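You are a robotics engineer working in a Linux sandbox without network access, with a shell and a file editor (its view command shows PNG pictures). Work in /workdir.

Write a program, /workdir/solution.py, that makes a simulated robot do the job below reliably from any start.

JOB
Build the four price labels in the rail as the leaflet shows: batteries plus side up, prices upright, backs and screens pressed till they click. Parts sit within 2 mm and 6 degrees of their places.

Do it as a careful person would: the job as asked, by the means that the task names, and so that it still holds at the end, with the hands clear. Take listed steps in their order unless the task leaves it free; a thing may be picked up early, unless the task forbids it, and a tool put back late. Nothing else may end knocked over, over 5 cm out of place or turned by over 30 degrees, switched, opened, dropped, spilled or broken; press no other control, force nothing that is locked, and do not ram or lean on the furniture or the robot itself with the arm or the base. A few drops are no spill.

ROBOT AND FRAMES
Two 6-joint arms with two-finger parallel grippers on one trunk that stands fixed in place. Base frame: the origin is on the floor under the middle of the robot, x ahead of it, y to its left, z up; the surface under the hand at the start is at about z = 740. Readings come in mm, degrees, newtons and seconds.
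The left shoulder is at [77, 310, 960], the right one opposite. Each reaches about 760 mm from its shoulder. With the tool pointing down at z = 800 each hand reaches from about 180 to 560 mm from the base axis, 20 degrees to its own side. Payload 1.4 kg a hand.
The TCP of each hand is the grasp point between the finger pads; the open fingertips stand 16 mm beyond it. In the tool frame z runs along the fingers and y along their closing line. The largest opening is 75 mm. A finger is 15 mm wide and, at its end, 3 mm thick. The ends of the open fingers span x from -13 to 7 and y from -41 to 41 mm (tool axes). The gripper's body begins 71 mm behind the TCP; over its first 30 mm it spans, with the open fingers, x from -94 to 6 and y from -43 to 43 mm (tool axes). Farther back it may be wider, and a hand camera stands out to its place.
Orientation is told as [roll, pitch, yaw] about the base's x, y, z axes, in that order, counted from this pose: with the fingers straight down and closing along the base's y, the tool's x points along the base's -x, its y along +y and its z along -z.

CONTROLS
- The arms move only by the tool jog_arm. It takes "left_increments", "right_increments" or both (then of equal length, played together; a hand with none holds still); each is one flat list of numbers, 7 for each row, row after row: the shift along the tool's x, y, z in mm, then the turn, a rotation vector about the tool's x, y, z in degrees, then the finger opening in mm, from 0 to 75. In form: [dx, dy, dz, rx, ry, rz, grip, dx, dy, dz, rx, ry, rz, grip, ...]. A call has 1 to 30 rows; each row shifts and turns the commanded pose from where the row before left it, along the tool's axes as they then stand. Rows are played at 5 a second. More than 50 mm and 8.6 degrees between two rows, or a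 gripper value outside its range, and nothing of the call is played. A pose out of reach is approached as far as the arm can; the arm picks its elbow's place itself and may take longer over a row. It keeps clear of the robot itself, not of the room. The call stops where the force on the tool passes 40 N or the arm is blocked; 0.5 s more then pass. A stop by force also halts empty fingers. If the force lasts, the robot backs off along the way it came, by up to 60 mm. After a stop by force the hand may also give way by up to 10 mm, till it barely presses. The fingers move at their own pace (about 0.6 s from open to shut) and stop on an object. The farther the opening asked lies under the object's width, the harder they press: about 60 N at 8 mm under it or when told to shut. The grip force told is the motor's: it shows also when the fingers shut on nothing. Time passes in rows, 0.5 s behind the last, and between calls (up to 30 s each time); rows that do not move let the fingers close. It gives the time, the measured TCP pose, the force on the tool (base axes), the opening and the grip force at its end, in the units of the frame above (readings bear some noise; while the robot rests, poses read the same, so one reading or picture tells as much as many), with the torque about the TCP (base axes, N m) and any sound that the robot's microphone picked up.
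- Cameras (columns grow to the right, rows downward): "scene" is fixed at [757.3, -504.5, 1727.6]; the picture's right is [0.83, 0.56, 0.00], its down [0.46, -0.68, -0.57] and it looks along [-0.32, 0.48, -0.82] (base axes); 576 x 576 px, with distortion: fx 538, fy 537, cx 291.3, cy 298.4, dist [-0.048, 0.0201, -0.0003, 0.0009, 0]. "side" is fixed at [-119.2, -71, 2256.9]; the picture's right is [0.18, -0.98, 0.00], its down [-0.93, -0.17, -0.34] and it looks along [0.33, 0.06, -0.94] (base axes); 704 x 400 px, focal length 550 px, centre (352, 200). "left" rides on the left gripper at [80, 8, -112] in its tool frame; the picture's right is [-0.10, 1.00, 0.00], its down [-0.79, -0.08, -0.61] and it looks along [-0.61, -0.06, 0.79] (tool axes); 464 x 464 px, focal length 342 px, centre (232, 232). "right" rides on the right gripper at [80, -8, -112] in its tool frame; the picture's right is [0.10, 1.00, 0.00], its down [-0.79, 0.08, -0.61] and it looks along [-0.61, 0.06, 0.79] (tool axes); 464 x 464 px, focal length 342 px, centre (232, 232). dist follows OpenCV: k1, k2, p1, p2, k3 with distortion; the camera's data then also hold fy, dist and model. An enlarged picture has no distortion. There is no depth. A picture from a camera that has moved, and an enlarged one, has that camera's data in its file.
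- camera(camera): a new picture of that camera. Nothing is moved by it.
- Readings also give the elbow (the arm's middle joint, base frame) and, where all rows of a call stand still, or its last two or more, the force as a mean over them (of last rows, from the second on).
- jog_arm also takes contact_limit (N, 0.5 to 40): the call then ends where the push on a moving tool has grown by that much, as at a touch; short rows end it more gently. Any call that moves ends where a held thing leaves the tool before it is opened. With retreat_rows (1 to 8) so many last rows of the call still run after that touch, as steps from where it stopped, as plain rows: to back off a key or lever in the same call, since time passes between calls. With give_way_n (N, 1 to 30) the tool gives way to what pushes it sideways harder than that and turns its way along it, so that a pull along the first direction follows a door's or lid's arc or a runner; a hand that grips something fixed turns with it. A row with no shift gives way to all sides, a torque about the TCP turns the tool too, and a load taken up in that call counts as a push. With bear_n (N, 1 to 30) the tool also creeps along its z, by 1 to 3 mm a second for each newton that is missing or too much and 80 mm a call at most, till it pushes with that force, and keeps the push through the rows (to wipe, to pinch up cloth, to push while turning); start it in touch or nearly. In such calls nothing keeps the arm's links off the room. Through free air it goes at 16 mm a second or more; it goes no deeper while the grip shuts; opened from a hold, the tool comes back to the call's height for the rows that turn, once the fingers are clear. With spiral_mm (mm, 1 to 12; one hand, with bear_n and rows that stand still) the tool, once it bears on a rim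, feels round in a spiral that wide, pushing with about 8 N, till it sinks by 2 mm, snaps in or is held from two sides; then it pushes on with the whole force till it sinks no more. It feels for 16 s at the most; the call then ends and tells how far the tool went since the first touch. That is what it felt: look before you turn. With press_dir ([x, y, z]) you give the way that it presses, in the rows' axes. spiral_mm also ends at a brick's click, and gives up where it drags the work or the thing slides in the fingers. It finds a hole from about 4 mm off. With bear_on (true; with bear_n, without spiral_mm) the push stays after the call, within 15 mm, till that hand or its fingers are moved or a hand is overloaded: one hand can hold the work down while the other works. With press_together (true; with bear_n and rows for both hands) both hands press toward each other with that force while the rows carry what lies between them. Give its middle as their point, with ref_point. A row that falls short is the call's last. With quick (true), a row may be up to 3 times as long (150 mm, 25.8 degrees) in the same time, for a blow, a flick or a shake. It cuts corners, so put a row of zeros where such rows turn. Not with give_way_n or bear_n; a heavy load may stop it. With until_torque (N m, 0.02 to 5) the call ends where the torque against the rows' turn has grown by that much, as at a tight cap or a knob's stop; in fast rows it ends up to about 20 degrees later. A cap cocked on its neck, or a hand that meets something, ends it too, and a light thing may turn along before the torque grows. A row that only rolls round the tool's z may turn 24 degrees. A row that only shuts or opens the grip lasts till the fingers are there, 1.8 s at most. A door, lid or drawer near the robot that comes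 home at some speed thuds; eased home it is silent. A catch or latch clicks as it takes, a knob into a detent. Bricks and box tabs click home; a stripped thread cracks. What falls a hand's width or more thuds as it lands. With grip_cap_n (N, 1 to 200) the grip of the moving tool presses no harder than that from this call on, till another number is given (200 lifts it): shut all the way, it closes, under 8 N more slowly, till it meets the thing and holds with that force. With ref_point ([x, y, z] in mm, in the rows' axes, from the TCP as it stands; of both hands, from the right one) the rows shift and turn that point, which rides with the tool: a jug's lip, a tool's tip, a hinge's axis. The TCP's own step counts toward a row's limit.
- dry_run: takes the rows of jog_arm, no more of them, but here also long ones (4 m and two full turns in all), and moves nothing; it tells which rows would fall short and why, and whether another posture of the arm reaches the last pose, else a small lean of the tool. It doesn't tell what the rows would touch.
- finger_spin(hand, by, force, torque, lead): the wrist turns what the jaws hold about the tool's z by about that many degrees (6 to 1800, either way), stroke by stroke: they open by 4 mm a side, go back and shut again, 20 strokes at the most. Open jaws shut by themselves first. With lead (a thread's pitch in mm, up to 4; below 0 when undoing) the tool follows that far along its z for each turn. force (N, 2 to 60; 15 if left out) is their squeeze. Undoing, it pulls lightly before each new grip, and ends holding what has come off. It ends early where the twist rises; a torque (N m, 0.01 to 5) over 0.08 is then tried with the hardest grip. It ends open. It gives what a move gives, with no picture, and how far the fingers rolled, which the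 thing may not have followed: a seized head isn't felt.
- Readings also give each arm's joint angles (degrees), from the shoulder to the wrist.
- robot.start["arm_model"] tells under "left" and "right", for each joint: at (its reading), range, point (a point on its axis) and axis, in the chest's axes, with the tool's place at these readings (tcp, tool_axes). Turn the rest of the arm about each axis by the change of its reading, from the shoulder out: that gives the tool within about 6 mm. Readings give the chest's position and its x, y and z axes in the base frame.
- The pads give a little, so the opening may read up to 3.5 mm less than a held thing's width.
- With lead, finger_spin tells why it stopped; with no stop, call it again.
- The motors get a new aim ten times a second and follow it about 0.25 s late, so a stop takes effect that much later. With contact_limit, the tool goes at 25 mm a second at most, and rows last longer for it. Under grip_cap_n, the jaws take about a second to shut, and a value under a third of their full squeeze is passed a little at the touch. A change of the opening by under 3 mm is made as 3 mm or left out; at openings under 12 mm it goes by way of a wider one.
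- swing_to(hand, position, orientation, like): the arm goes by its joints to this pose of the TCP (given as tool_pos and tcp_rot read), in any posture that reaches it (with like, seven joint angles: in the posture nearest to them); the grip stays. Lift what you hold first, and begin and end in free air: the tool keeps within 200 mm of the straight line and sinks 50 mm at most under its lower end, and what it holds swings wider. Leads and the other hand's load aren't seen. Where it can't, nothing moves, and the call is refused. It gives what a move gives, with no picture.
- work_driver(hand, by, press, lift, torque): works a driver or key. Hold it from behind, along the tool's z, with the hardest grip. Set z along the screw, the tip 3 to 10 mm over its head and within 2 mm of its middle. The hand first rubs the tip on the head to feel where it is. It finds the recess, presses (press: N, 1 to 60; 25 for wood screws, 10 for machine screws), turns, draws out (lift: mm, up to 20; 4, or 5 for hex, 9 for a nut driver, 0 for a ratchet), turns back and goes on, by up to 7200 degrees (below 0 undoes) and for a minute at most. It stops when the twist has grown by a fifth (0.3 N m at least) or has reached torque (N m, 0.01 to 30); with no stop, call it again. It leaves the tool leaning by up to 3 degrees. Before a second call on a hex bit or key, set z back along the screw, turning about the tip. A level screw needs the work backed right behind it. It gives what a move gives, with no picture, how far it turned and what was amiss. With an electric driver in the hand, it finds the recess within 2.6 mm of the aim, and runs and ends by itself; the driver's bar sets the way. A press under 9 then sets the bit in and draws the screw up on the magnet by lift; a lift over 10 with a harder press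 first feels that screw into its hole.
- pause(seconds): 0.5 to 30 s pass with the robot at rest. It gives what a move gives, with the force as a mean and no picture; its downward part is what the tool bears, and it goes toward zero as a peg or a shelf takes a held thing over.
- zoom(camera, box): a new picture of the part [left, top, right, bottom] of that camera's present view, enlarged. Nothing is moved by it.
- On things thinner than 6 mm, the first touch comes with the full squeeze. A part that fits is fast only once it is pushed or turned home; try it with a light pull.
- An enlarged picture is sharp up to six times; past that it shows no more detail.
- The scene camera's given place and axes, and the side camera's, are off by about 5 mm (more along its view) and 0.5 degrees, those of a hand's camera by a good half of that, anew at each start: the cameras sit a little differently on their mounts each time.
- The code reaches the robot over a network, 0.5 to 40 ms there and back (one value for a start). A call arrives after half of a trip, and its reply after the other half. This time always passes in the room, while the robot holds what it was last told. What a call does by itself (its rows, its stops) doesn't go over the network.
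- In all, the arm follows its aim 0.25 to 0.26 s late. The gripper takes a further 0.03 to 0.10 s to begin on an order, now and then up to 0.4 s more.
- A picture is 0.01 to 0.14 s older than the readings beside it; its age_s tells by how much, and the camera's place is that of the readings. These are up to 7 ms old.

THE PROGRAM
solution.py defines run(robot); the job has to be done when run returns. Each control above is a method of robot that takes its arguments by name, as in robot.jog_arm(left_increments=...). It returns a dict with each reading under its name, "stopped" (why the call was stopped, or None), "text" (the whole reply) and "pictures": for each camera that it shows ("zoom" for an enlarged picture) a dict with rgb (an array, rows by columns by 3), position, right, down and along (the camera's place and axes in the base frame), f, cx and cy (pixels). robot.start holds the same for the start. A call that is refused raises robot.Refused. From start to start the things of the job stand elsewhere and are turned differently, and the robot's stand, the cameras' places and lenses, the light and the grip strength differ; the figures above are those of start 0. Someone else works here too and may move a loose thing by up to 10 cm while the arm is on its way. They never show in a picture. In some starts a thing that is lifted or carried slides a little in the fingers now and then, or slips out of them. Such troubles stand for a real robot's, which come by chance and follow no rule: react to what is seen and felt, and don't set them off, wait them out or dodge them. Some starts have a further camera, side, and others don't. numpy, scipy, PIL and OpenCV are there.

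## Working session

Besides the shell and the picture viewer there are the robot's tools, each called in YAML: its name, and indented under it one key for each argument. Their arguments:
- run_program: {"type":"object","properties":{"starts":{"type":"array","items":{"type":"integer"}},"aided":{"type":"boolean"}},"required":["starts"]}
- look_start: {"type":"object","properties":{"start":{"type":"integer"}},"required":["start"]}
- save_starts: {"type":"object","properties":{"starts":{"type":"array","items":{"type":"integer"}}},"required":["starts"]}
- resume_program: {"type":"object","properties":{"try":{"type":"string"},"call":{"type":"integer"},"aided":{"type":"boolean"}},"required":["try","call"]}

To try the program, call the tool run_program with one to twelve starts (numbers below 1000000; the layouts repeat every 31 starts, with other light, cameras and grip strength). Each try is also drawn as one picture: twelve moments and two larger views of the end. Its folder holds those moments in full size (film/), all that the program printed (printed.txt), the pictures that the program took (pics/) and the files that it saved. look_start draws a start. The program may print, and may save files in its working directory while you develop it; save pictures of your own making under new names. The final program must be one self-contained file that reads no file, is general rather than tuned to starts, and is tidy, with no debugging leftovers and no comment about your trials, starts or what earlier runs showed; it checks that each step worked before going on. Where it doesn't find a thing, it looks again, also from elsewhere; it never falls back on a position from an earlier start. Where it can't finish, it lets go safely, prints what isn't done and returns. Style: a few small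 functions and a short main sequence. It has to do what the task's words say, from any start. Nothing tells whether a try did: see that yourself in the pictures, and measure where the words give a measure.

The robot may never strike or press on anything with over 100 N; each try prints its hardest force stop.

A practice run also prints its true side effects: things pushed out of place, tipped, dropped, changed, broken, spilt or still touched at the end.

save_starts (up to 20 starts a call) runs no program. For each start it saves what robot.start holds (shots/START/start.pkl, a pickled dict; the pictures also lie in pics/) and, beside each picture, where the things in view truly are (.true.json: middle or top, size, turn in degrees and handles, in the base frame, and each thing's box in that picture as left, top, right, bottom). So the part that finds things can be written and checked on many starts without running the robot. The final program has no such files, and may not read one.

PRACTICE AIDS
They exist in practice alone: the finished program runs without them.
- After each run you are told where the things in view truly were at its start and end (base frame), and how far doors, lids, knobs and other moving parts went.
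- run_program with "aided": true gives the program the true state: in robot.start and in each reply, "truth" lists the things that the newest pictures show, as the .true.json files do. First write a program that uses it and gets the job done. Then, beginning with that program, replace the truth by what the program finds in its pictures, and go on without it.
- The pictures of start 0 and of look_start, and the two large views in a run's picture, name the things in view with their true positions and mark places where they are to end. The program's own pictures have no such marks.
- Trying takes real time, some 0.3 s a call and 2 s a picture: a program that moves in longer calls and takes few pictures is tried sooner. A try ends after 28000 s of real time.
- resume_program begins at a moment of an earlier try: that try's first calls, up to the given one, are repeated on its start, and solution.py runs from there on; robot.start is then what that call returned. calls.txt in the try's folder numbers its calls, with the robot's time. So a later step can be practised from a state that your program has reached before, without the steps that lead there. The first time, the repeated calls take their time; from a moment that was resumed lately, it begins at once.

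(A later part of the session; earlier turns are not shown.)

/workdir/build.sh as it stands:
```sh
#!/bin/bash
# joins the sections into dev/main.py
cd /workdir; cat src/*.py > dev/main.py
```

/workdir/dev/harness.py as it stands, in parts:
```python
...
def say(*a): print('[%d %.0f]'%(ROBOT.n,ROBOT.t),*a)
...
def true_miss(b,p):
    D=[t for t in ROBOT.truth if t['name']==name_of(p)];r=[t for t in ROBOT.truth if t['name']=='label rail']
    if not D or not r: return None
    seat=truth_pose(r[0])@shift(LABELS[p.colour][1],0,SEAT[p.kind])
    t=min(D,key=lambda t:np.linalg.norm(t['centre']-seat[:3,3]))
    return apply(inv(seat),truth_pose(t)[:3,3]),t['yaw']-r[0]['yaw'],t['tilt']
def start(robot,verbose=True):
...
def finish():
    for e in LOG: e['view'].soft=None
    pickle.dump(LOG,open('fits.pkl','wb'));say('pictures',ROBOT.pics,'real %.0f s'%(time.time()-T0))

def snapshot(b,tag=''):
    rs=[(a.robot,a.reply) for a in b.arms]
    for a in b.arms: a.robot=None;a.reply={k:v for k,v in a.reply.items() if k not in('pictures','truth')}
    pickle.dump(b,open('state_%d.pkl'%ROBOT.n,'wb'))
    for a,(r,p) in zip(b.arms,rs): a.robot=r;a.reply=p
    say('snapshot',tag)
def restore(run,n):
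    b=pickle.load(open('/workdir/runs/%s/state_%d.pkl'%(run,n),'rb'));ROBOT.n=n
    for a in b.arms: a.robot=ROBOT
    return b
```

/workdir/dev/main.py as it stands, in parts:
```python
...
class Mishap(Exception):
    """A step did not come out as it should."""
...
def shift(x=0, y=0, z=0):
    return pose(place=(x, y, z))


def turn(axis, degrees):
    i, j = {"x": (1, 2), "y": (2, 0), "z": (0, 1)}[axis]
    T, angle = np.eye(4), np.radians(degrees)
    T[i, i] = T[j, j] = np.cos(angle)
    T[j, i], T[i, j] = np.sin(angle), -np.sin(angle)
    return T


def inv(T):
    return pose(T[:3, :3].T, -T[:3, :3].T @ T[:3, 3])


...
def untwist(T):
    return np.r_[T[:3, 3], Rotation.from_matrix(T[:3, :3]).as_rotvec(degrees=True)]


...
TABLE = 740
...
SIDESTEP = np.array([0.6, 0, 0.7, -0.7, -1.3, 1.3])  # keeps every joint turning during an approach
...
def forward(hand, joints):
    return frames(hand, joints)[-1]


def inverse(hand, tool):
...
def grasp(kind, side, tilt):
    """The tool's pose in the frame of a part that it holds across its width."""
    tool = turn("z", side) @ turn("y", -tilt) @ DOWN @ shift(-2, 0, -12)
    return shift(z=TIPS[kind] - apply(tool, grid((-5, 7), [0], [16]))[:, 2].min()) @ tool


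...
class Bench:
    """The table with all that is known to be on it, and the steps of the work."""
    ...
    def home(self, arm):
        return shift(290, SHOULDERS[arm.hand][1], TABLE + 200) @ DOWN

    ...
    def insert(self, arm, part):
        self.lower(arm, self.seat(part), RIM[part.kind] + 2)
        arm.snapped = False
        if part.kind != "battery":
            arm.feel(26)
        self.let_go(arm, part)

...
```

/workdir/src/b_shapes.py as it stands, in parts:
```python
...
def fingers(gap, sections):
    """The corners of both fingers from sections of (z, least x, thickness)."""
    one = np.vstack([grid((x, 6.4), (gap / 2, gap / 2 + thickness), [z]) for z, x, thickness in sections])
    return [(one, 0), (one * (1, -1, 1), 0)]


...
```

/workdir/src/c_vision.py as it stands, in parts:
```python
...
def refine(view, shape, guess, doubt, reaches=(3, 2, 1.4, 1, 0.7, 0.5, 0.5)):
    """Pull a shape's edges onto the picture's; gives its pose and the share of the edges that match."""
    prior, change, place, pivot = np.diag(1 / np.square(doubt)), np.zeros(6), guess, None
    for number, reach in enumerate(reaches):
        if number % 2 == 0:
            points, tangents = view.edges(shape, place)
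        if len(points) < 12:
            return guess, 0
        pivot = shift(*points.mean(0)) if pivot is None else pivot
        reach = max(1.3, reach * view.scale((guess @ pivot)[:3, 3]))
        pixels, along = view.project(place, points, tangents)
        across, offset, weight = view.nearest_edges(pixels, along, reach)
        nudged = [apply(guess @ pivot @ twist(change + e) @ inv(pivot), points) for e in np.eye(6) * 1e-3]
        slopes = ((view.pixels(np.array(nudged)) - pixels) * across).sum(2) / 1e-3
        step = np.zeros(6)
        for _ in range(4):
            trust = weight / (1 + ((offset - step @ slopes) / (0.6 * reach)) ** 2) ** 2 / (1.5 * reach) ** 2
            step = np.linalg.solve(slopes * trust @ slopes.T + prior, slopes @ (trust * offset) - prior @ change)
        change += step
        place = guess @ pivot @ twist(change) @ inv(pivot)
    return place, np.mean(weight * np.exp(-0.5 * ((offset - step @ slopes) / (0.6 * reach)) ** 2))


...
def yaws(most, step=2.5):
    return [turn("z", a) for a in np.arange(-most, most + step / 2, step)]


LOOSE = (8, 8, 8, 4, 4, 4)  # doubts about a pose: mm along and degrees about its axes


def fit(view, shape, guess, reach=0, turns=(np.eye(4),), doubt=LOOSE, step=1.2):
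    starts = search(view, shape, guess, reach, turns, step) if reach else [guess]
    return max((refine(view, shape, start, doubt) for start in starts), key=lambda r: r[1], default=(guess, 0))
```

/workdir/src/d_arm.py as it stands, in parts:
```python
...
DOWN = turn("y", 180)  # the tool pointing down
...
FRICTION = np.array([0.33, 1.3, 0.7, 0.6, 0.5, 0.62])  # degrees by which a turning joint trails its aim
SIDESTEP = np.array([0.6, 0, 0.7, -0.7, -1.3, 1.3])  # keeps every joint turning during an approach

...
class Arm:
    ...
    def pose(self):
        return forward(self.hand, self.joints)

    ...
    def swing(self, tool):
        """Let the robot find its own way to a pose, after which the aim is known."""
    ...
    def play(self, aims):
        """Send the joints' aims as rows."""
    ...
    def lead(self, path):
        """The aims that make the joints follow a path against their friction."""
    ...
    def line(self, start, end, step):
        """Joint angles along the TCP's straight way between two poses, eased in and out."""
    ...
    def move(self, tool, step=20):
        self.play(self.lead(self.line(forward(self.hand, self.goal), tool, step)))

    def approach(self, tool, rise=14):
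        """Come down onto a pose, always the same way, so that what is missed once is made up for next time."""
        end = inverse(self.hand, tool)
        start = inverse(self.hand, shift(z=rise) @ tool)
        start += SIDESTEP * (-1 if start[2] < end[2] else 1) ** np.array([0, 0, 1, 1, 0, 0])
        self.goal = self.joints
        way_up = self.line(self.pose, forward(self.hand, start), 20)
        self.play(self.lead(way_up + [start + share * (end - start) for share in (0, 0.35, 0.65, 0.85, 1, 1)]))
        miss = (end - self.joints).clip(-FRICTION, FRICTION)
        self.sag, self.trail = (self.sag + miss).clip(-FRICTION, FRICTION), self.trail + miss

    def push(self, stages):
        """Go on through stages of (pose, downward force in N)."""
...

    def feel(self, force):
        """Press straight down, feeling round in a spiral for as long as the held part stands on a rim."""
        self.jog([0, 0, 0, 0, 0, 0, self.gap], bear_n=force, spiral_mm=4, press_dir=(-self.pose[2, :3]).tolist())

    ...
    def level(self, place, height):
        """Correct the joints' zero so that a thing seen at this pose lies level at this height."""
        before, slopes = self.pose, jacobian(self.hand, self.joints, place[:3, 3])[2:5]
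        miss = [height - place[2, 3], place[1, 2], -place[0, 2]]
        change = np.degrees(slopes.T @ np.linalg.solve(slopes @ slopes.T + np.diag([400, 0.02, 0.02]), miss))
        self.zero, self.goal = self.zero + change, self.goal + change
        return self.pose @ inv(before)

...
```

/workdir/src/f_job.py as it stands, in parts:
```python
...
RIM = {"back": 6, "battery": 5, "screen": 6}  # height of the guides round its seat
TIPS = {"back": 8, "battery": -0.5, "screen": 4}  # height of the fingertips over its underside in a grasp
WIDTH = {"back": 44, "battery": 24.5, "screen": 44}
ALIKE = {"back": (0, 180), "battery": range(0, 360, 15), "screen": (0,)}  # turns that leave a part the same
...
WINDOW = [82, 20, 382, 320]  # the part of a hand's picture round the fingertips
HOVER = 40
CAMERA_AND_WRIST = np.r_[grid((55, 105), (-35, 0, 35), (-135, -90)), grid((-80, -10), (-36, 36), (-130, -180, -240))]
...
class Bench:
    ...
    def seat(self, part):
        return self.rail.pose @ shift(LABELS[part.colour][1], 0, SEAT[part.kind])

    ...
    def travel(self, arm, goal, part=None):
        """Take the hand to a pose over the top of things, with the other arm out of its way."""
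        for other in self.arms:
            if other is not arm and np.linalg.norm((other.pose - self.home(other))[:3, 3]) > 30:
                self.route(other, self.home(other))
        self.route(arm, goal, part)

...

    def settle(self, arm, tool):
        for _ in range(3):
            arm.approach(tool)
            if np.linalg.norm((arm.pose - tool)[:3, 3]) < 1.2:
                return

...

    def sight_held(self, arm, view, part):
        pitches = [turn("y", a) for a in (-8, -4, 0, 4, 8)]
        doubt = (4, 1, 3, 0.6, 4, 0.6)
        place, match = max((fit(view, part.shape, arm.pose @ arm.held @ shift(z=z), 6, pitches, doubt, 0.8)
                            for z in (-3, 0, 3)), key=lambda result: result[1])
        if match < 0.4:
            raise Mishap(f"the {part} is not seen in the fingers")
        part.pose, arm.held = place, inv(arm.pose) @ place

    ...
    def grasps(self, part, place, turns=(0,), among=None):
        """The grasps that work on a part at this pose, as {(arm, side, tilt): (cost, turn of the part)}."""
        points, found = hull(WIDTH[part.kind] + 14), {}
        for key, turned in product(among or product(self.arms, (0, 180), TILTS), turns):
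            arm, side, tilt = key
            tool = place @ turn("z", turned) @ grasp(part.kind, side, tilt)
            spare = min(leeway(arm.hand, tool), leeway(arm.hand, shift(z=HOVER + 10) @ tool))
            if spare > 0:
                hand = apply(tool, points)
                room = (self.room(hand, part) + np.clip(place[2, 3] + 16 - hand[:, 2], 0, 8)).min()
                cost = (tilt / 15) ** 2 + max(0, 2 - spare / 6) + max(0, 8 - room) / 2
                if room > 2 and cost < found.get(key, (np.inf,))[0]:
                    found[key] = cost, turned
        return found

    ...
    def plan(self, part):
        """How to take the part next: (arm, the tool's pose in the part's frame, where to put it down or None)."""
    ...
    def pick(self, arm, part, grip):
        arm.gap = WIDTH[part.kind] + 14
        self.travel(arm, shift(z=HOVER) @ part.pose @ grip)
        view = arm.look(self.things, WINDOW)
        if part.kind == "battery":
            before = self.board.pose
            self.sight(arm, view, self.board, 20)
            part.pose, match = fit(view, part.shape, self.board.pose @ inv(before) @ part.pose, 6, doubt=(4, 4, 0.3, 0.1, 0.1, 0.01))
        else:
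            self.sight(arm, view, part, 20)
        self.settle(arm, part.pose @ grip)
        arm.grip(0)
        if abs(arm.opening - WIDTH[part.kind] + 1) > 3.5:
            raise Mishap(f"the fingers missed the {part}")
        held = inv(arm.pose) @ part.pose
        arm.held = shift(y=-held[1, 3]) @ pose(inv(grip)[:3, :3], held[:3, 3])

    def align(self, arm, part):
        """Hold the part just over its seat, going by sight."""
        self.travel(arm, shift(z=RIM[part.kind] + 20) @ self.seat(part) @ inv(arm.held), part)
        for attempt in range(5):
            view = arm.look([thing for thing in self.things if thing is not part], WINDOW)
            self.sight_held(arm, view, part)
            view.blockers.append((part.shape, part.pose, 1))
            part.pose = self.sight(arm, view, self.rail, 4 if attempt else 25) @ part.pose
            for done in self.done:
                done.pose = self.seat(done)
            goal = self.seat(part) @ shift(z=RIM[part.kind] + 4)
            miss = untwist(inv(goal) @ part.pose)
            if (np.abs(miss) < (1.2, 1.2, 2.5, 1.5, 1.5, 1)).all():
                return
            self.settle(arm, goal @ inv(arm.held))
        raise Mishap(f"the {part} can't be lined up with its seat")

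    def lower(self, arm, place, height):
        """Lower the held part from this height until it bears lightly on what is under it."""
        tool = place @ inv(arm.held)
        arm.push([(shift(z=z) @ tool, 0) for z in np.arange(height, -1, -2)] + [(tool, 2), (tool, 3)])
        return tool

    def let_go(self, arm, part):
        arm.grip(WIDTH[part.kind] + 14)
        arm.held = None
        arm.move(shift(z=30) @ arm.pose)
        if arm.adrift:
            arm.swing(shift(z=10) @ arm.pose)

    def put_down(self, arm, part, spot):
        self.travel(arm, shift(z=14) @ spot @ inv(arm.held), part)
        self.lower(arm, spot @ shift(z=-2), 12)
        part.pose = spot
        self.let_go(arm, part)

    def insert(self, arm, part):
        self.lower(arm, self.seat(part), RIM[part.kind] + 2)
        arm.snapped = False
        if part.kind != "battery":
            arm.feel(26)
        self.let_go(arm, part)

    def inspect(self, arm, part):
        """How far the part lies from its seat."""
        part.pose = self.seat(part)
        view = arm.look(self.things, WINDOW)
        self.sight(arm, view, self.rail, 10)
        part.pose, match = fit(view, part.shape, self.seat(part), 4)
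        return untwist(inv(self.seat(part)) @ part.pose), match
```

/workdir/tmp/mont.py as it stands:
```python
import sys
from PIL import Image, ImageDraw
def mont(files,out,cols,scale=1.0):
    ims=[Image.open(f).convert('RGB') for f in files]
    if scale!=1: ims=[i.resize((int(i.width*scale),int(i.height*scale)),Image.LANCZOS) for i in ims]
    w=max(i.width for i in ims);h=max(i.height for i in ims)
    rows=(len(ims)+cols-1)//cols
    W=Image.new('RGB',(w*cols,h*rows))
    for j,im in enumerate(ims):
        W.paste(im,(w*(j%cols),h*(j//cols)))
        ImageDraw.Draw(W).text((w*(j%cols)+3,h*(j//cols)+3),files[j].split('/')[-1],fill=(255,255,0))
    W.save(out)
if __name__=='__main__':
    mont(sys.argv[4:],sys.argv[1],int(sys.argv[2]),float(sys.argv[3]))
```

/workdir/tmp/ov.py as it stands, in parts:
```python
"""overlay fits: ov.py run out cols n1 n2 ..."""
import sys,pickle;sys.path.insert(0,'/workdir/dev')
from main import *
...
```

resume_program:
  try: "015_start2"
  call: 63
  aided: true

```text
start 2: the program ran to its end; ended at 163 s after 9 calls; force stops 0; side effects: none; picture: runs/016_start2/film.png
truly, at the start (base frame, mm): label rail middle [421.0, 92.0, 751.0], turned -90.0 degrees; coin battery middle [501.0, 118.0, 759.0], turned -84.0 degrees; coin battery middle [507.0, 58.0, 759.0], turned -84.0 degrees; coin battery middle [514.0, -2.0, 759.0], turned -84.0 degrees; coin battery middle [521.0, -61.0, 759.0], turned -84.0 degrees; green label back middle [313.0, 577.0, 751.0], turned 114.0 degrees; green label screen middle [500.0, -184.0, 746.0], turned 24.0 degrees; white label back middle [508.0, 277.0, 751.0], turned -76.0 degrees; white label screen middle [307.0, -87.0, 746.0], turned 108.0 degrees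; red label back middle [281.0, 224.0, 751.0], turned -127.0 degrees; red label screen middle [364.0, -340.0, 746.0], turned 56.0 degrees; yellow label back middle [440.0, 441.0, 751.0], turned 16.0 degrees; yellow label screen middle [326.0, -223.0, 746.0], turned 130.0 degrees; battery board middle [511.0, 28.0, 748.0], turned -84.0 degrees; leaflet middle [698.0, 90.0, 873.0], turned -81.0 degrees
truly, at the end (base frame, mm): label rail middle [421.0, 92.0, 751.0], turned -90.0 degrees; coin battery middle [501.0, 118.0, 759.0], turned -84.0 degrees; coin battery middle [507.0, 58.0, 759.0], turned -84.0 degrees; coin battery middle [514.0, -2.0, 759.0], turned -84.0 degrees; coin battery middle [521.0, -61.0, 759.0], turned -84.0 degrees; green label back middle [421.0, 242.0, 767.0], turned -90.0 degrees; green label screen middle [500.0, -184.0, 746.0], turned 24.0 degrees; white label back middle [421.0, 138.0, 768.0], turned -90.0 degrees; white label screen middle [307.0, -87.0, 746.0], turned 108.0 degrees; red label back middle [421.0, 40.0, 767.0], turned -90.0 degrees; red label screen middle [364.0, -340.0, 746.0], turned 56.0 degrees; yellow label back middle [442.0, 428.0, 764.0], turned 16.0 degrees; yellow label screen middle [326.0, -223.0, 746.0], turned 130.0 degrees; end cap middle [393.0, -607.0, 754.0], turned 0.0 degrees; battery board middle [511.0, 28.0, 748.0], turned -84.0 degrees; leaflet middle [698.0, 90.0, 873.0], turned -81.0 degrees
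[65 155] joint miss [0.48 0.27 0.41 0.21 0.13 0.33] aim-joints [ 0.02  1.09  0.28 -0.89  0.49 -0.74] [-20.7, 38.5, 0.0, 93.7, 38.8, 88.2, -4.5]
[66 155]   sight yellow label's back 0.81 [ 1.74  7.16  0.21  1.31 -1.89 -1.64] zero [ 0.   -0.22  0.58  1.5   0.11 -0.26]
[67 158]   approach miss [ 1.46 -3.89 -1.48  0.81  0.27  0.09] sag [ 0.33  0.32 -0.16 -0.55 -0.39  0.32]
[67 158] joint miss [-0.21 -0.26  0.15  0.46  0.74 -0.11] aim-joints [ 0.05  1.62  0.54 -1.15 -0.12 -0.3 ] [0.3, 0.2, 3.3]
[68 158] seen 0.1823627575077202 [-6.64 -9.9  -1.56  1.72 -0.31  0.12] [[444.0, 426.0, 763.0]]
[69 160]   approach miss [-1.99 -3.1   0.4   0.67 -0.13 -0.1 ] sag [ 0.33  0.06  0.31 -0.6  -0.5   0.59]
[69 160] joint miss [-0.17  0.26 -0.47  0.14  0.65 -0.27] aim-joints [ 0.17  1.36  1.01 -1.29 -0.53 -0.03] [1.0, -0.2, 3.8]
[70 160] seen 0.2036648579674203 [-8.67 -7.95  2.16 -1.11  0.3  -1.06] [[445.0, 424.0, 764.0]]
[71 163]   approach miss [ 1.65 -0.95  2.17  0.31  0.07  0.09] sag [ 0.33 -0.09 -0.09 -0.15 -0.5   0.5 ]
[71 163] joint miss [ 0.    0.15  0.4  -0.45  0.31  0.1 ] aim-joints [-0.    1.21  0.61 -0.75 -0.31 -0.12] [-0.2, 0.3, 2.8]
[72 163] seen 0.16522148229125364 [-2.79 -7.27  0.04  0.16  0.66 -0.24] [[442.0, 428.0, 764.0]]
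[72 163] pictures 4 real 145 s
```

```bash
cd /workdir && python tmp/ov.py 016_start2 4 330 66 68 70 72
```

```text
Traceback (most recent call last):
  File "/workdir/tmp/ov.py", line 16, in <module>
    E=[e for e in L if e['n']==n];sc=size/E[0]['view'].rgb.shape[0];im=draw(E[0],sc);best={}
                                          ~^^^
IndexError: list index out of range
```

View /workdir/tmp/m.png

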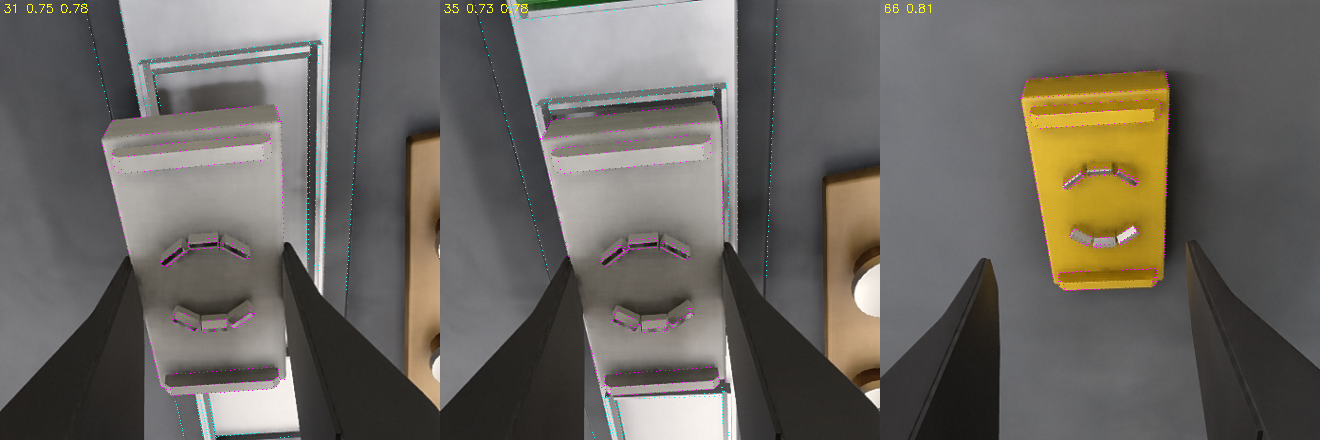

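```bash
cd /workdir && python tmp/mont.py tmp/m.png 4 0.45 $(ls runs/016_start2/pics/*zoom.png | tail -4); python -c "
from PIL import Image;print(Image.open('tmp/m.png').size)"
```

```text
(832, 208)
```

View /workdir/tmp/m.png

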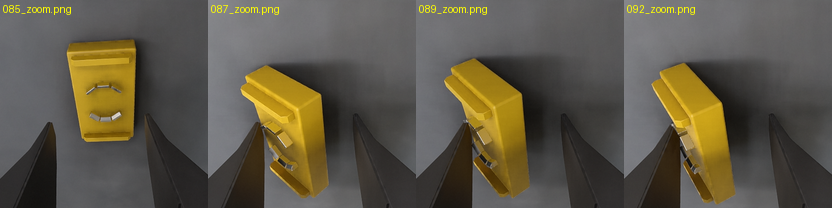

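```bash
cd /workdir && python - <<'E'
import sys;sys.path.insert(0,'dev')
from main import *
np.set_printoptions(precision=1,suppress=True)
for x,y,yaw,tilt in ((440,441,16,10),(421,240,-90,0),(300,100,0,0),(550,300,0,35)):
    T=shift(x,y,740)@turn('z',yaw)@grasp('back',0,tilt);q=inverse('left',T)
    print([(forward('left',q+s)-T)[:3,3] for s in (np.array([.6,0,0,0,-1.3,1.3]),np.array([.6,0,0,0,1.3,1.3]),np.array([.6,0,0,0,1.3,-1.3]),np.array([0,0,.7,-.7,0,0]))], inverse('left',shift(z=14)@T)-q)
E
```

```text
[array([-3.1,  8.5,  0.1]), array([-0.4,  1.4, -0. ]), array([ 0.1, -0.5,  0. ]), array([-1.7, -0.6, -2.5])] [ 0.  -1.7 -0.7  2.4  0.   0. ]
[array([2.6, 7.4, 1. ]), array([ 0.6,  0.1, -0.9]), array([-1.4,  0.1, -0.9]), array([-1.9,  0.6, -2.3])] [ 0.  -1.9 -0.6  2.5  0.   0. ]
[array([ 4.2,  6.7, -0.5]), array([-0. ,  0.4,  0.6]), array([-0. , -1.6,  0.6]), array([-1.8,  1.2, -2.2])] [ 0.  -2.1 -0.6  2.7  0.   0. ]
[array([-0.1,  9.8,  0.1]), array([0. , 2.3, 0. ]), array([-0. ,  0.3,  0.1]), array([-2.1,  0. , -2.3])] [ 0.  -2.  -0.4  2.4  0.   0. ]
```

```bash
cd /workdir && python - <<'E'
s=open('src/d_arm.py').read()
s=s.replace("SIDESTEP = np.array([0.6, 0, 0.7, -0.7, -1.3, 1.3])","SIDESTEP = np.array([0.6, 0, 0.7, -0.7, 1.3, -1.3])")
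s=s.replace("""        miss = (end - self.joints).clip(-FRICTION, FRICTION)
""","""        miss = 0.7 * (end - self.joints).clip(-FRICTION, FRICTION)
""")
open('src/d_arm.py','w').write(s)

s=open('src/f_job.py').read()
s=s.replace("HOVER = 40","HOVER = 35").replace("HOVER + 10","HOVER + 14").replace("WIDTH[part.kind] + 14","WIDTH[part.kind] + 18")
old=s[s.index("    def settle(self"):s.index("    def sight_held(")]
new='''    def hover(self, arm, tool, part=None):
        self.travel(arm, shift(z=14) @ tool, part)
        arm.approach(tool)

    def settle(self, arm, tool, within):
        for _ in range(3):
            arm.approach(tool)
            if np.linalg.norm((arm.pose - tool)[:3, 3]) < within:
                return

    # ---- looking closely

    def sight(self, arm, view, thing, reach, height=TABLE):
        """Measure a thing that lies level near its known place, and level the arm's readings by it."""
        doubt = LOOSE if thing in self.parts else LEVEL
        place, match = fit(view, thing.shape, thing.pose, reach, yaws(5 if reach > 8 else 0), doubt)
        if match < 0.4:
            raise Mishap(f"the {thing} is not where it was expected")
        correction = arm.level(place, height)
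        view.camera, thing.pose = correction @ view.camera, correction @ place
        return correction

'''
s=s.replace(old,new)
s=s.replace("self.travel(arm, shift(z=HOVER) @ part.pose @ grip)","self.hover(arm, shift(z=HOVER) @ part.pose @ grip)")
s=s.replace("self.settle(arm, part.pose @ grip)","self.settle(arm, part.pose @ grip, 1.3 if part.kind == 'battery' else 2.5)")
s=s.replace("self.travel(arm, shift(z=RIM[part.kind] + 20) @ self.seat(part) @ inv(arm.held), part)","self.hover(arm, shift(z=RIM[part.kind] + 15) @ self.seat(part) @ inv(arm.held), part)")
s=s.replace("self.settle(arm, goal @ inv(arm.held))","self.settle(arm, goal @ inv(arm.held), 1.5)")
old=s[s.index("    def insert(self"):s.index("    def inspect(")]
new='''    def insert(self, arm, part):
        arm.snapped = False
        tool = self.lower(arm, self.seat(part), RIM[part.kind] + 2)
        if part.kind != "battery":
            if arm.pose[2, 3] - tool[2, 3] > 3.3:
                arm.feel(26)
            else:
                arm.press(tool)
        self.let_go(arm, part)

    def press_home(self, arm, part):
        """Press on the middle of a part that lies in its seat with the shut fingers."""
        tool = self.seat(part) @ shift(z=TOP[part.kind] - TIPS[part.kind]) @ grasp(part.kind, 0, 0)
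        arm.gap = 0
        self.hover(arm, shift(z=10) @ tool)
        arm.push([(shift(z=z) @ tool, 0) for z in range(8, -1, -2)])
        arm.press(tool)
        arm.move(shift(z=30) @ tool)

'''
s=s.replace(old,new)
s=s.replace('WIDTH = {','TOP = {"back": 15, "battery": 5, "screen": 12}\nWIDTH = {')
open('src/f_job.py','w').write(s)
s=open('src/d_arm.py').read()
s=s.replace('''    def feel(self''','''    def press(self, tool):
        """Press ever harder at this pose until a snap is heard, then ease off."""
        for force in (10, 16, 22, 28, 34):
            if not self.snapped:
                self.push([(tool, force - 3), (tool, force), (tool, force)])
        self.push([(tool, 8), (tool, 0)])

    def feel(self''')
open('src/d_arm.py','w').write(s)
s=open('src/c_vision.py').read()
s=s.replace('''about its axes
''','''about its axes
LEVEL = (8, 8, 8, 0.03, 0.03, 4)
''')
s=s.replace("        pivot = shift(*points.mean(0)) if pivot is None else pivot","        pivot = shift(*points.mean(0)) if pivot is None else pivot")
open('src/c_vision.py','w').write(s)
E
./build.sh
cat > solution.py <<'E'
import sys; sys.path.insert(0,'/workdir/dev')
from harness import *
import harness as H
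def run(robot):
    robot=start(robot);b=restore('015_start2',63)
    try:
        a=b.arms[0];a.snapped=False;p=b.parts[1];b.press_home(a,p);say('inspect',*b.inspect(a,p),'true',true_miss(b,p))
        for p in b.parts[3:]:
            snapshot(b,p)
            for k in range(3):
                a,g,spot=b.plan(p)
                say('==',p,a.hand,untwist(g@DOWN),None if spot is None else untwist(spot))
                b.pick(a,p,g);say('opening',a.opening)
                if spot is None: break
                b.put_down(a,p,spot)
            b.align(a,p);snapshot(b,'aligned');b.insert(a,p);say('inspect',*b.inspect(a,p),'true',true_miss(b,p));b.done.append(p)
    except Exception: traceback.print_exc(file=sys.stdout)
    finally: finish()
E
```

```text
(no output)
```

resume_program:
  try: "015_start2"
  call: 63
  aided: true

```text
start 2: the program ran to its end; ended at 275 s after 68 calls; force stops 0; side effects: el cell white is still touched; el back red is still touched; picture: runs/017_start2/film.png
truly, at the start (base frame, mm): label rail middle [421.0, 92.0, 751.0], turned -90.0 degrees; coin battery middle [501.0, 118.0, 759.0], turned -84.0 degrees; coin battery middle [507.0, 58.0, 759.0], turned -84.0 degrees; coin battery middle [514.0, -2.0, 759.0], turned -84.0 degrees; coin battery middle [521.0, -61.0, 759.0], turned -84.0 degrees; green label back middle [313.0, 577.0, 751.0], turned 114.0 degrees; green label screen middle [500.0, -184.0, 746.0], turned 24.0 degrees; white label back middle [508.0, 277.0, 751.0], turned -76.0 degrees; white label screen middle [307.0, -87.0, 746.0], turned 108.0 degrees; red label back middle [281.0, 224.0, 751.0], turned -127.0 degrees; red label screen middle [364.0, -340.0, 746.0], turned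 56.0 degrees; yellow label back middle [440.0, 441.0, 751.0], turned 16.0 degrees; yellow label screen middle [326.0, -223.0, 746.0], turned 130.0 degrees; battery board middle [511.0, 28.0, 748.0], turned -84.0 degrees; leaflet middle [698.0, 90.0, 873.0], turned -81.0 degrees
truly, at the end (base frame, mm): label rail middle [421.0, 92.0, 751.0], turned -90.0 degrees; coin battery middle [421.0, 241.0, 774.0], turned 119.0 degrees; coin battery middle [421.0, 139.0, 800.0], turned -46.0 degrees; coin battery middle [514.0, -2.0, 759.0], turned -83.0 degrees; coin battery middle [521.0, -61.0, 759.0], turned -83.0 degrees; green label back middle [421.0, 242.0, 767.0], turned -90.0 degrees; green label screen middle [500.0, -184.0, 746.0], turned 24.0 degrees; white label back middle [421.0, 138.0, 767.0], turned -90.0 degrees; white label screen middle [307.0, -87.0, 746.0], turned 108.0 degrees; red label back middle [408.0, 132.0, 787.0], turned -107.0 degrees; red label screen middle [364.0, -340.0, 746.0], turned 56.0 degrees; yellow label back middle [421.0, -52.0, 767.0], turned -90.0 degrees; yellow label screen middle [326.0, -223.0, 746.0], turned 130.0 degrees; battery board middle [511.0, 28.0, 748.0], turned -83.0 degrees; leaflet middle [698.0, 90.0, 873.0], turned -81.0 degrees
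 0.31 -1.37 -0.   -0.    0.01] zero [ 0.   -0.63  0.58  1.94  0.26 -0.29]
[117 251]   approach miss [ -2.07  -5.44 -20.86   0.7    0.65  -0.02] sag [ 0.33  1.3   0.7  -0.6  -0.08  0.62]
[118 253]   approach miss [ -1.87  -5.44 -20.86   0.6    0.75  -0.12] sag [ 0.33  1.3   0.7  -0.6   0.18  0.62]
[119 255]   approach miss [ -1.84  -2.94 -17.9    0.2    0.54   0.08] sag [ 0.33  1.3   0.7  -0.6   0.45  0.62]
[120 255]   held 0.95 [ 1.18 -0.09 10.56  0.    2.66  0.01] over seat [ 1.71 -2.97 26.37 -0.2   1.83 -0.09]
[120 255]   sight rail 0.60 [ 0.38 -0.05 -0.14 -0.   -0.    0.13] zero [ 0.   -0.65  0.58  1.96  0.26 -0.29]
[121 257]   approach miss [ -1.94  -2.5  -17.36   0.02   0.31   0.07] sag [ 0.33  1.3   0.7  -0.6   0.5   0.62]
[122 260]   approach miss [ -1.73  -2.2  -17.38   0.     0.42  -0.12] sag [ 0.33  1.3   0.7  -0.6   0.5   0.62]
[123 262]   approach miss [ -1.71  -1.9  -17.26  -0.2    0.52  -0.12] sag [ 0.33  1.3   0.7  -0.6   0.5   0.62]
[124 262]   held 0.93 [ 1.11 -0.28 10.72  0.    2.92  0.01] over seat [ 0.89 -2.05 26.16  0.19  0.78  0.13]
[124 262]   sight rail 0.63 [ 0.59  0.27 -0.36  0.   -0.    0.32] zero [ 0.   -0.7   0.57  2.02  0.26 -0.29]
[125 264]   approach miss [ -1.04  -1.73 -17.59  -0.09   0.58   0.09] sag [ 0.33  1.3   0.7  -0.6   0.5   0.62]
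[126 266]   approach miss [ -0.84  -1.34 -17.39  -0.09   0.48  -0.01] sag [ 0.33  1.3   0.7  -0.6   0.5   0.62]
[127 268]   approach miss [ -0.83  -1.03 -17.47  -0.29   0.58  -0.01] sag [ 0.33  1.3   0.7  -0.6   0.5   0.62]
[128 268]   held 0.96 [ 1.11 -0.1  10.68  0.01  3.21  0.01] over seat [-0.18 -0.8  26.54  0.28  0.86  0.02]
[128 268]   sight rail 0.64 [ 0.3   0.2  -0.08  0.   -0.    0.11] zero [ 0.   -0.71  0.57  2.03  0.26 -0.29]
[129 271]   approach miss [ -0.48  -0.78 -17.51  -0.19   0.67  -0.1 ] sag [ 0.33  1.3   0.7  -0.6   0.5   0.62]
[130 273]   approach miss [ -0.18  -0.69 -17.61  -0.39   0.77  -0.1 ] sag [ 0.33  1.3   0.7  -0.6   0.5   0.62]
[131 275]   approach miss [ -0.08  -0.59 -17.61  -0.38   0.76   0.  ] sag [ 0.33  1.3   0.7  -0.6   0.5   0.62]
Traceback (most recent call last):
  File "solution.py", line 16, in run
    b.align(a,p);snapshot(b,'aligned');b.insert(a,p);say('inspect',*b.inspect(a,p),'true',true_miss(b,p));b.done.append(p)
    ~~~~~~~^^^^^
  File "/workdir/dev/main.py", line 677, in align
    raise Mishap(f"the {part} can't be lined up with its seat")
main.Mishap: the white label's battery can't be lined up with its seat
[131 275] pictures 15 real 137 s
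```

```bash
cd /workdir && head -n 78 runs/017_start2/printed.txt | sed 's/ sag .*//; s/ zero .*//' | cut -c1-170; python tmp/ov.py 017_start2 4 330 $(grep -E 'sight (battery|rail)' runs/017_start2/printed.txt | sed -n '5,12p' | sed 's/^\[\([0-9]*\).*/\1/')
```

```text
[64 150]   reply None ['heard: pop']
[65 153]   approach miss [ 1.09 -0.89 -3.03  0.31  0.61  0.11]
[66 154]   push 0 off [  1.78  -0.61 -11.77  -0.09   1.21   0.4 ] F [2.8, -4.2, 11.7]
[67 155]   reply None ['heard: snap']
[67 155]   push 10 off [ 0.96 -1.39 -9.16 -0.09  1.01  0.4 ] F [-0.1, -0.9, 18.8]
[68 156]   push 0 off [  1.58  -0.71 -10.77  -0.19   1.11   0.4 ] F [0.0, -0.4, 10.7]
[70 157]   sight rail 0.55 [-3.56 -0.09  1.89 -0.   -0.    0.15]
[70 157] inspect [-4.58  0.23  1.72  1.9   0.03  0.17] 0.4467029070465123 true (array([0., 0., 0.]), 0.0, 0)
[70 157] snapshot yellow label's back
[70 157] == yellow label's back left [ -0.11   0.    24.97   0.   -10.     0.  ] None
[72 165]   approach miss [ 1.3  -0.11  1.77  0.38  0.35 -0.16]
[73 165]   sight yellow label's back 0.81 [ 2.16  6.39 -1.64  1.5  -1.93 -1.92]
[74 168]   approach miss [ 1.99  0.96  1.11  0.22 -0.11  0.17]
[75 169] opening 42.9
[77 176]   approach miss [-1.25  0.86 -1.53 -0.26  0.01  0.03]
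[78 176]   held 0.80 [ 2.22  0.08 22.91 -0.11 10.08 -0.08] over seat [ 0.68  1.03 22.82  0.36  0.1   0.1 ]
[78 176]   sight rail 0.75 [ 0.39 -8.66  0.08  0.   -0.    0.02]
[79 180]   approach miss [-0.5  -0.02  0.61 -0.09  0.12 -0.02]
[80 180]   held 0.80 [ 2.31  0.11 22.82 -0.17 10.12 -0.1 ] over seat [0.45 0.04 9.56 0.14 0.16 0.06]
[80 180]   sight rail 0.78 [ 0.36 -0.21  0.22  0.   -0.    0.06]
[80 180] snapshot aligned
[81 183]   push 3 off [ 0.25 -0.52 -1.81 -0.22  0.16  0.12] F [2.4, -2.8, 7.5]
[82 184]   reply None ['heard: snap']
[82 184]   push 10 off [ 1.25 -1.45  0.43 -0.    0.05  0.22] F [6.1, -6.2, 15.4]
[83 185]   push 0 off [ 0.93 -0.24 -0.83 -0.02  0.05  0.12] F [-7.7, 9.5, 4.5]
[86 188]   sight rail 0.75 [-0.52 -0.06  3.    0.   -0.   -0.08]
[86 188] inspect [-1.21  0.04  1.91 -0.38 -0.12 -0.06] 0.7948297907784503 true (array([0., 0., 0.]), 0.0, 0)
[86 188] snapshot green label's battery
[86 188] == green label's battery left [ -2.    0.   15.5   0.   -0.  180. ] None
[88 194]   approach miss [-0.29 -1.5   0.56  0.12 -0.45 -0.08]
[89 194]   sight battery board 0.84 [  3.05 -10.89  -3.19  -0.     0.    -1.11]
[90 196]   approach miss [ 0.29 -3.16  1.65  0.32  0.05  0.03]
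[91 198]   approach miss [ 0.05  0.84 -0.37 -0.18 -0.05 -0.17]
[92 200] opening 22.6
[95 210]   approach miss [ 0.23  2.67  4.   -0.49 -0.15  0.19]
[96 210]   held 0.90 [   2.18    0.13   15.2    -4.      0.01 -179.95] over seat [ 0.7  -2.94 16.48 -0.49 -2.4  -0.19]
[96 210]   sight rail 0.63 [ -0.08 -11.23  -1.21  -0.    -0.     0.03]
[97 213]   approach miss [-1.13 -0.35 -0.82  0.12 -0.04  0.01]
[98 213]   held 0.91 [   2.28    0.18   15.03   -3.79    0.   -179.95] over seat [-0.99  0.33 10.03  0.12  0.17 -0.02]
[98 213]   sight rail 0.71 [-0.19  0.02  0.02 -0.   -0.   -0.1 ]
[98 213] snapshot aligned
[99 215]   push 3 off [ 0.44  0.16 -1.48  0.12 -0.28  0.12] F [-2.4, 0.1, 8.2]
[102 217]   sight rail 0.69 [-0.26  0.06  2.25 -0.    0.    0.29]
[102 217] inspect [ 1.4   0.39  1.6  -0.    0.09 -0.  ] 0.8552368136590409 true (array([1., 0., 0.]), 209.0, 0)
[102 217] snapshot white label's battery
[102 217] == white label's battery left [ 2.   0.  15.5  0.  -0.   0. ] None
[104 227]   approach miss [-1.48  1.29 -2.65 -0.34  0.16 -0.07]
[105 227]   sight battery board 0.80 [-0.42  1.8  -1.06 -0.    0.   -0.05]
[106 230]   approach miss [ 0.04 -3.39  2.78  0.57 -0.12 -0.13]
[107 232]   approach miss [-1.19  1.27 -2.56 -0.53 -0.02  0.07]
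[108 234]   approach miss [-0.18 -3.19  5.42  0.96 -0.02  0.17]
[109 235] opening 22.6
[111 241]   approach miss [-0.54 -1.27 -8.52  0.07  0.02 -0.21]
[112 241]   held 0.87 [ 0.04 -0.32 12.23  0.   -0.25 -0.  ] over seat [ 2.37 -1.61 26.4  -0.07 -0.23  0.21]
[112 241]   sight rail 0.51 [-2.86  4.82 -1.81 -0.   -0.   -0.5 ]
[113 244]   approach miss [ -3.29  -5.36 -17.93   0.88  -0.26  -0.21]
[114 246]   approach miss [ -3.15  -5.32 -17.65   0.68   0.54   0.11]
[115 248]   approach miss [ -2.86  -5.34 -17.45   0.78   0.44   0.31]
[116 248]   held 0.87 [ 1.56 -0.1   9.97  0.01  1.38  0.  ] over seat [ 1.34 -5.24 28.72 -0.78  2.06 -0.32]
[116 248]   sight rail 0.56 [-0.59  0.31 -1.37 -0.   -0.    0.01]
[117 251]   approach miss [ -2.07  -5.44 -20.86   0.7    0.65  -0.02]
[118 253]   approach miss [ -1.87  -5.44 -20.86   0.6    0.75  -0.12]
[119 255]   approach miss [ -1.84  -2.94 -17.9    0.2    0.54   0.08]
[120 255]   held 0.95 [ 1.18 -0.09 10.56  0.    2.66  0.01] over seat [ 1.71 -2.97 26.37 -0.2   1.83 -0.09]
[120 255]   sight rail 0.60 [ 0.38 -0.05 -0.14 -0.   -0.    0.13]
[121 257]   approach miss [ -1.94  -2.5  -17.36   0.02   0.31   0.07]
[122 260]   approach miss [ -1.73  -2.2  -17.38   0.     0.42  -0.12]
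[123 262]   approach miss [ -1.71  -1.9  -17.26  -0.2    0.52  -0.12]
[124 262]   held 0.93 [ 1.11 -0.28 10.72  0.    2.92  0.01] over seat [ 0.89 -2.05 26.16  0.19  0.78  0.13]
[124 262]   sight rail 0.63 [ 0.59  0.27 -0.36  0.   -0.    0.32]
[125 264]   approach miss [ -1.04  -1.73 -17.59  -0.09   0.58   0.09]
[126 266]   approach miss [ -0.84  -1.34 -17.39  -0.09   0.48  -0.01]
[127 268]   approach miss [ -0.83  -1.03 -17.47  -0.29   0.58  -0.01]
[128 268]   held 0.96 [ 1.11 -0.1  10.68  0.01  3.21  0.01] over seat [-0.18 -0.8  26.54  0.28  0.86  0.02]
[128 268]   sight rail 0.64 [ 0.3   0.2  -0.08  0.   -0.    0.11]
[129 271]   approach miss [ -0.48  -0.78 -17.51  -0.19   0.67  -0.1 ]
[130 273]   approach miss [ -0.18  -0.69 -17.61  -0.39   0.77  -0.1 ]
[131 275]   approach miss [ -0.08  -0.59 -17.61  -0.38   0.76   0.  ]
```

View /workdir/tmp/m.png

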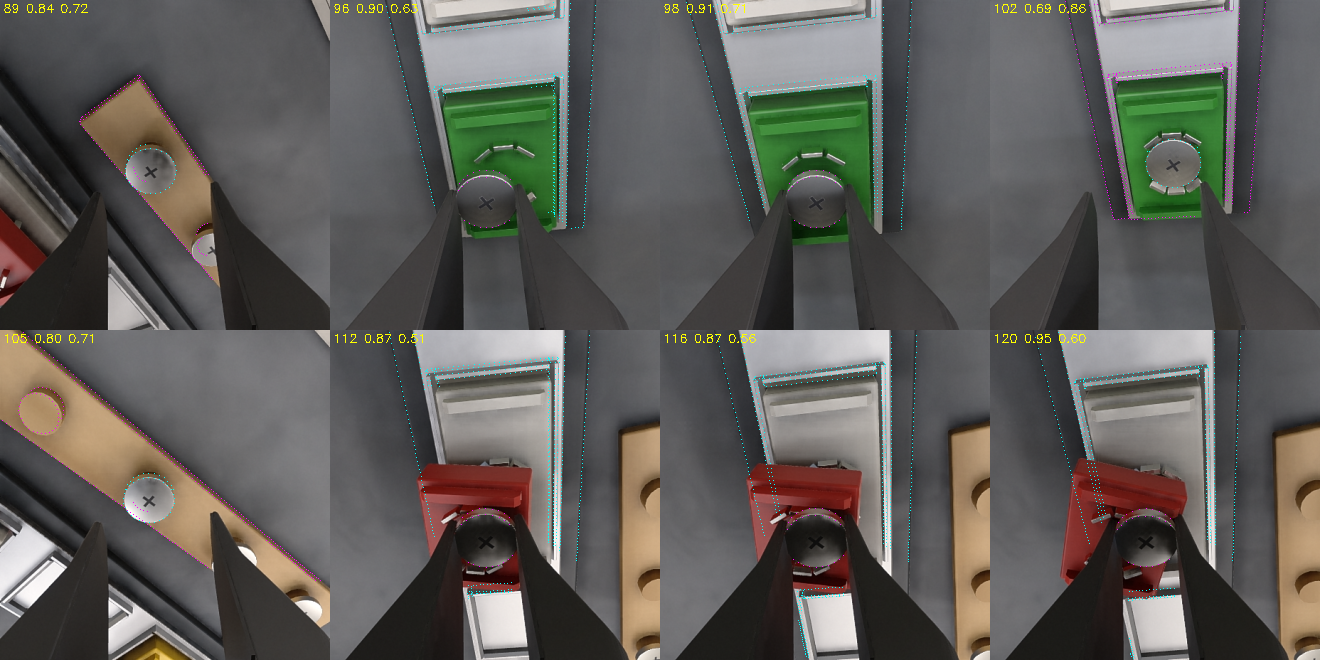

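```bash
cd /workdir && cat > solution.py <<'E'
import sys; sys.path.insert(0,'/workdir/dev')
from harness import *
import harness as H
def run(robot):
    robot=start(robot,False);b=Bench(robot);a=b.arms[0];rng=np.random.default_rng(1)
    b.arms[1].swing(b.home(b.arms[1]));a.swing(b.home(a))
    V={'A':(14,(0,.35,.65,.85,1,1)),'B':(14,(0,.5,1)),'C':(24,(0,.33,.67,1)),'D':(24,(0,.25,.5,.75,1)),'E':(14,(0,1)),'F':(14,(0,.33,.67,1)),'G':(14,list(np.linspace(0,1,10)))}
    for x,y,yaw,tilt in ((507,58,-40,0),(400,200,-90,0)):
        T=shift(x,y,800)@turn('z',yaw)@grasp('back',0,tilt);a.swing(shift(z=30)@T)
        for name,(rise,shares) in V.items():
            J=[];P=[]
            for k in range(8):
                tool=shift(*rng.uniform(-2,2,3))@T
                end=inverse(a.hand,tool);st=inverse(a.hand,shift(z=rise)@tool)
                st+=SIDESTEP*(-1 if st[2]<end[2] else 1)**np.array([0,0,1,1,0,0])
                a.goal=a.joints
                up=a.line(a.pose,forward(a.hand,st),20)
                a.play(a.lead(up+[st+s*(end-st) for s in shares]))
                if k: J.append(a.joints-end);P.append((a.pose-tool)[:3,3])
            J=np.array(J);P=np.array(P)
            print(x,name,'J',J.mean(0),'sd',J.std(0),'P',P.mean(0),'sd',P.std(0))
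E
```

```text
(no output)
```

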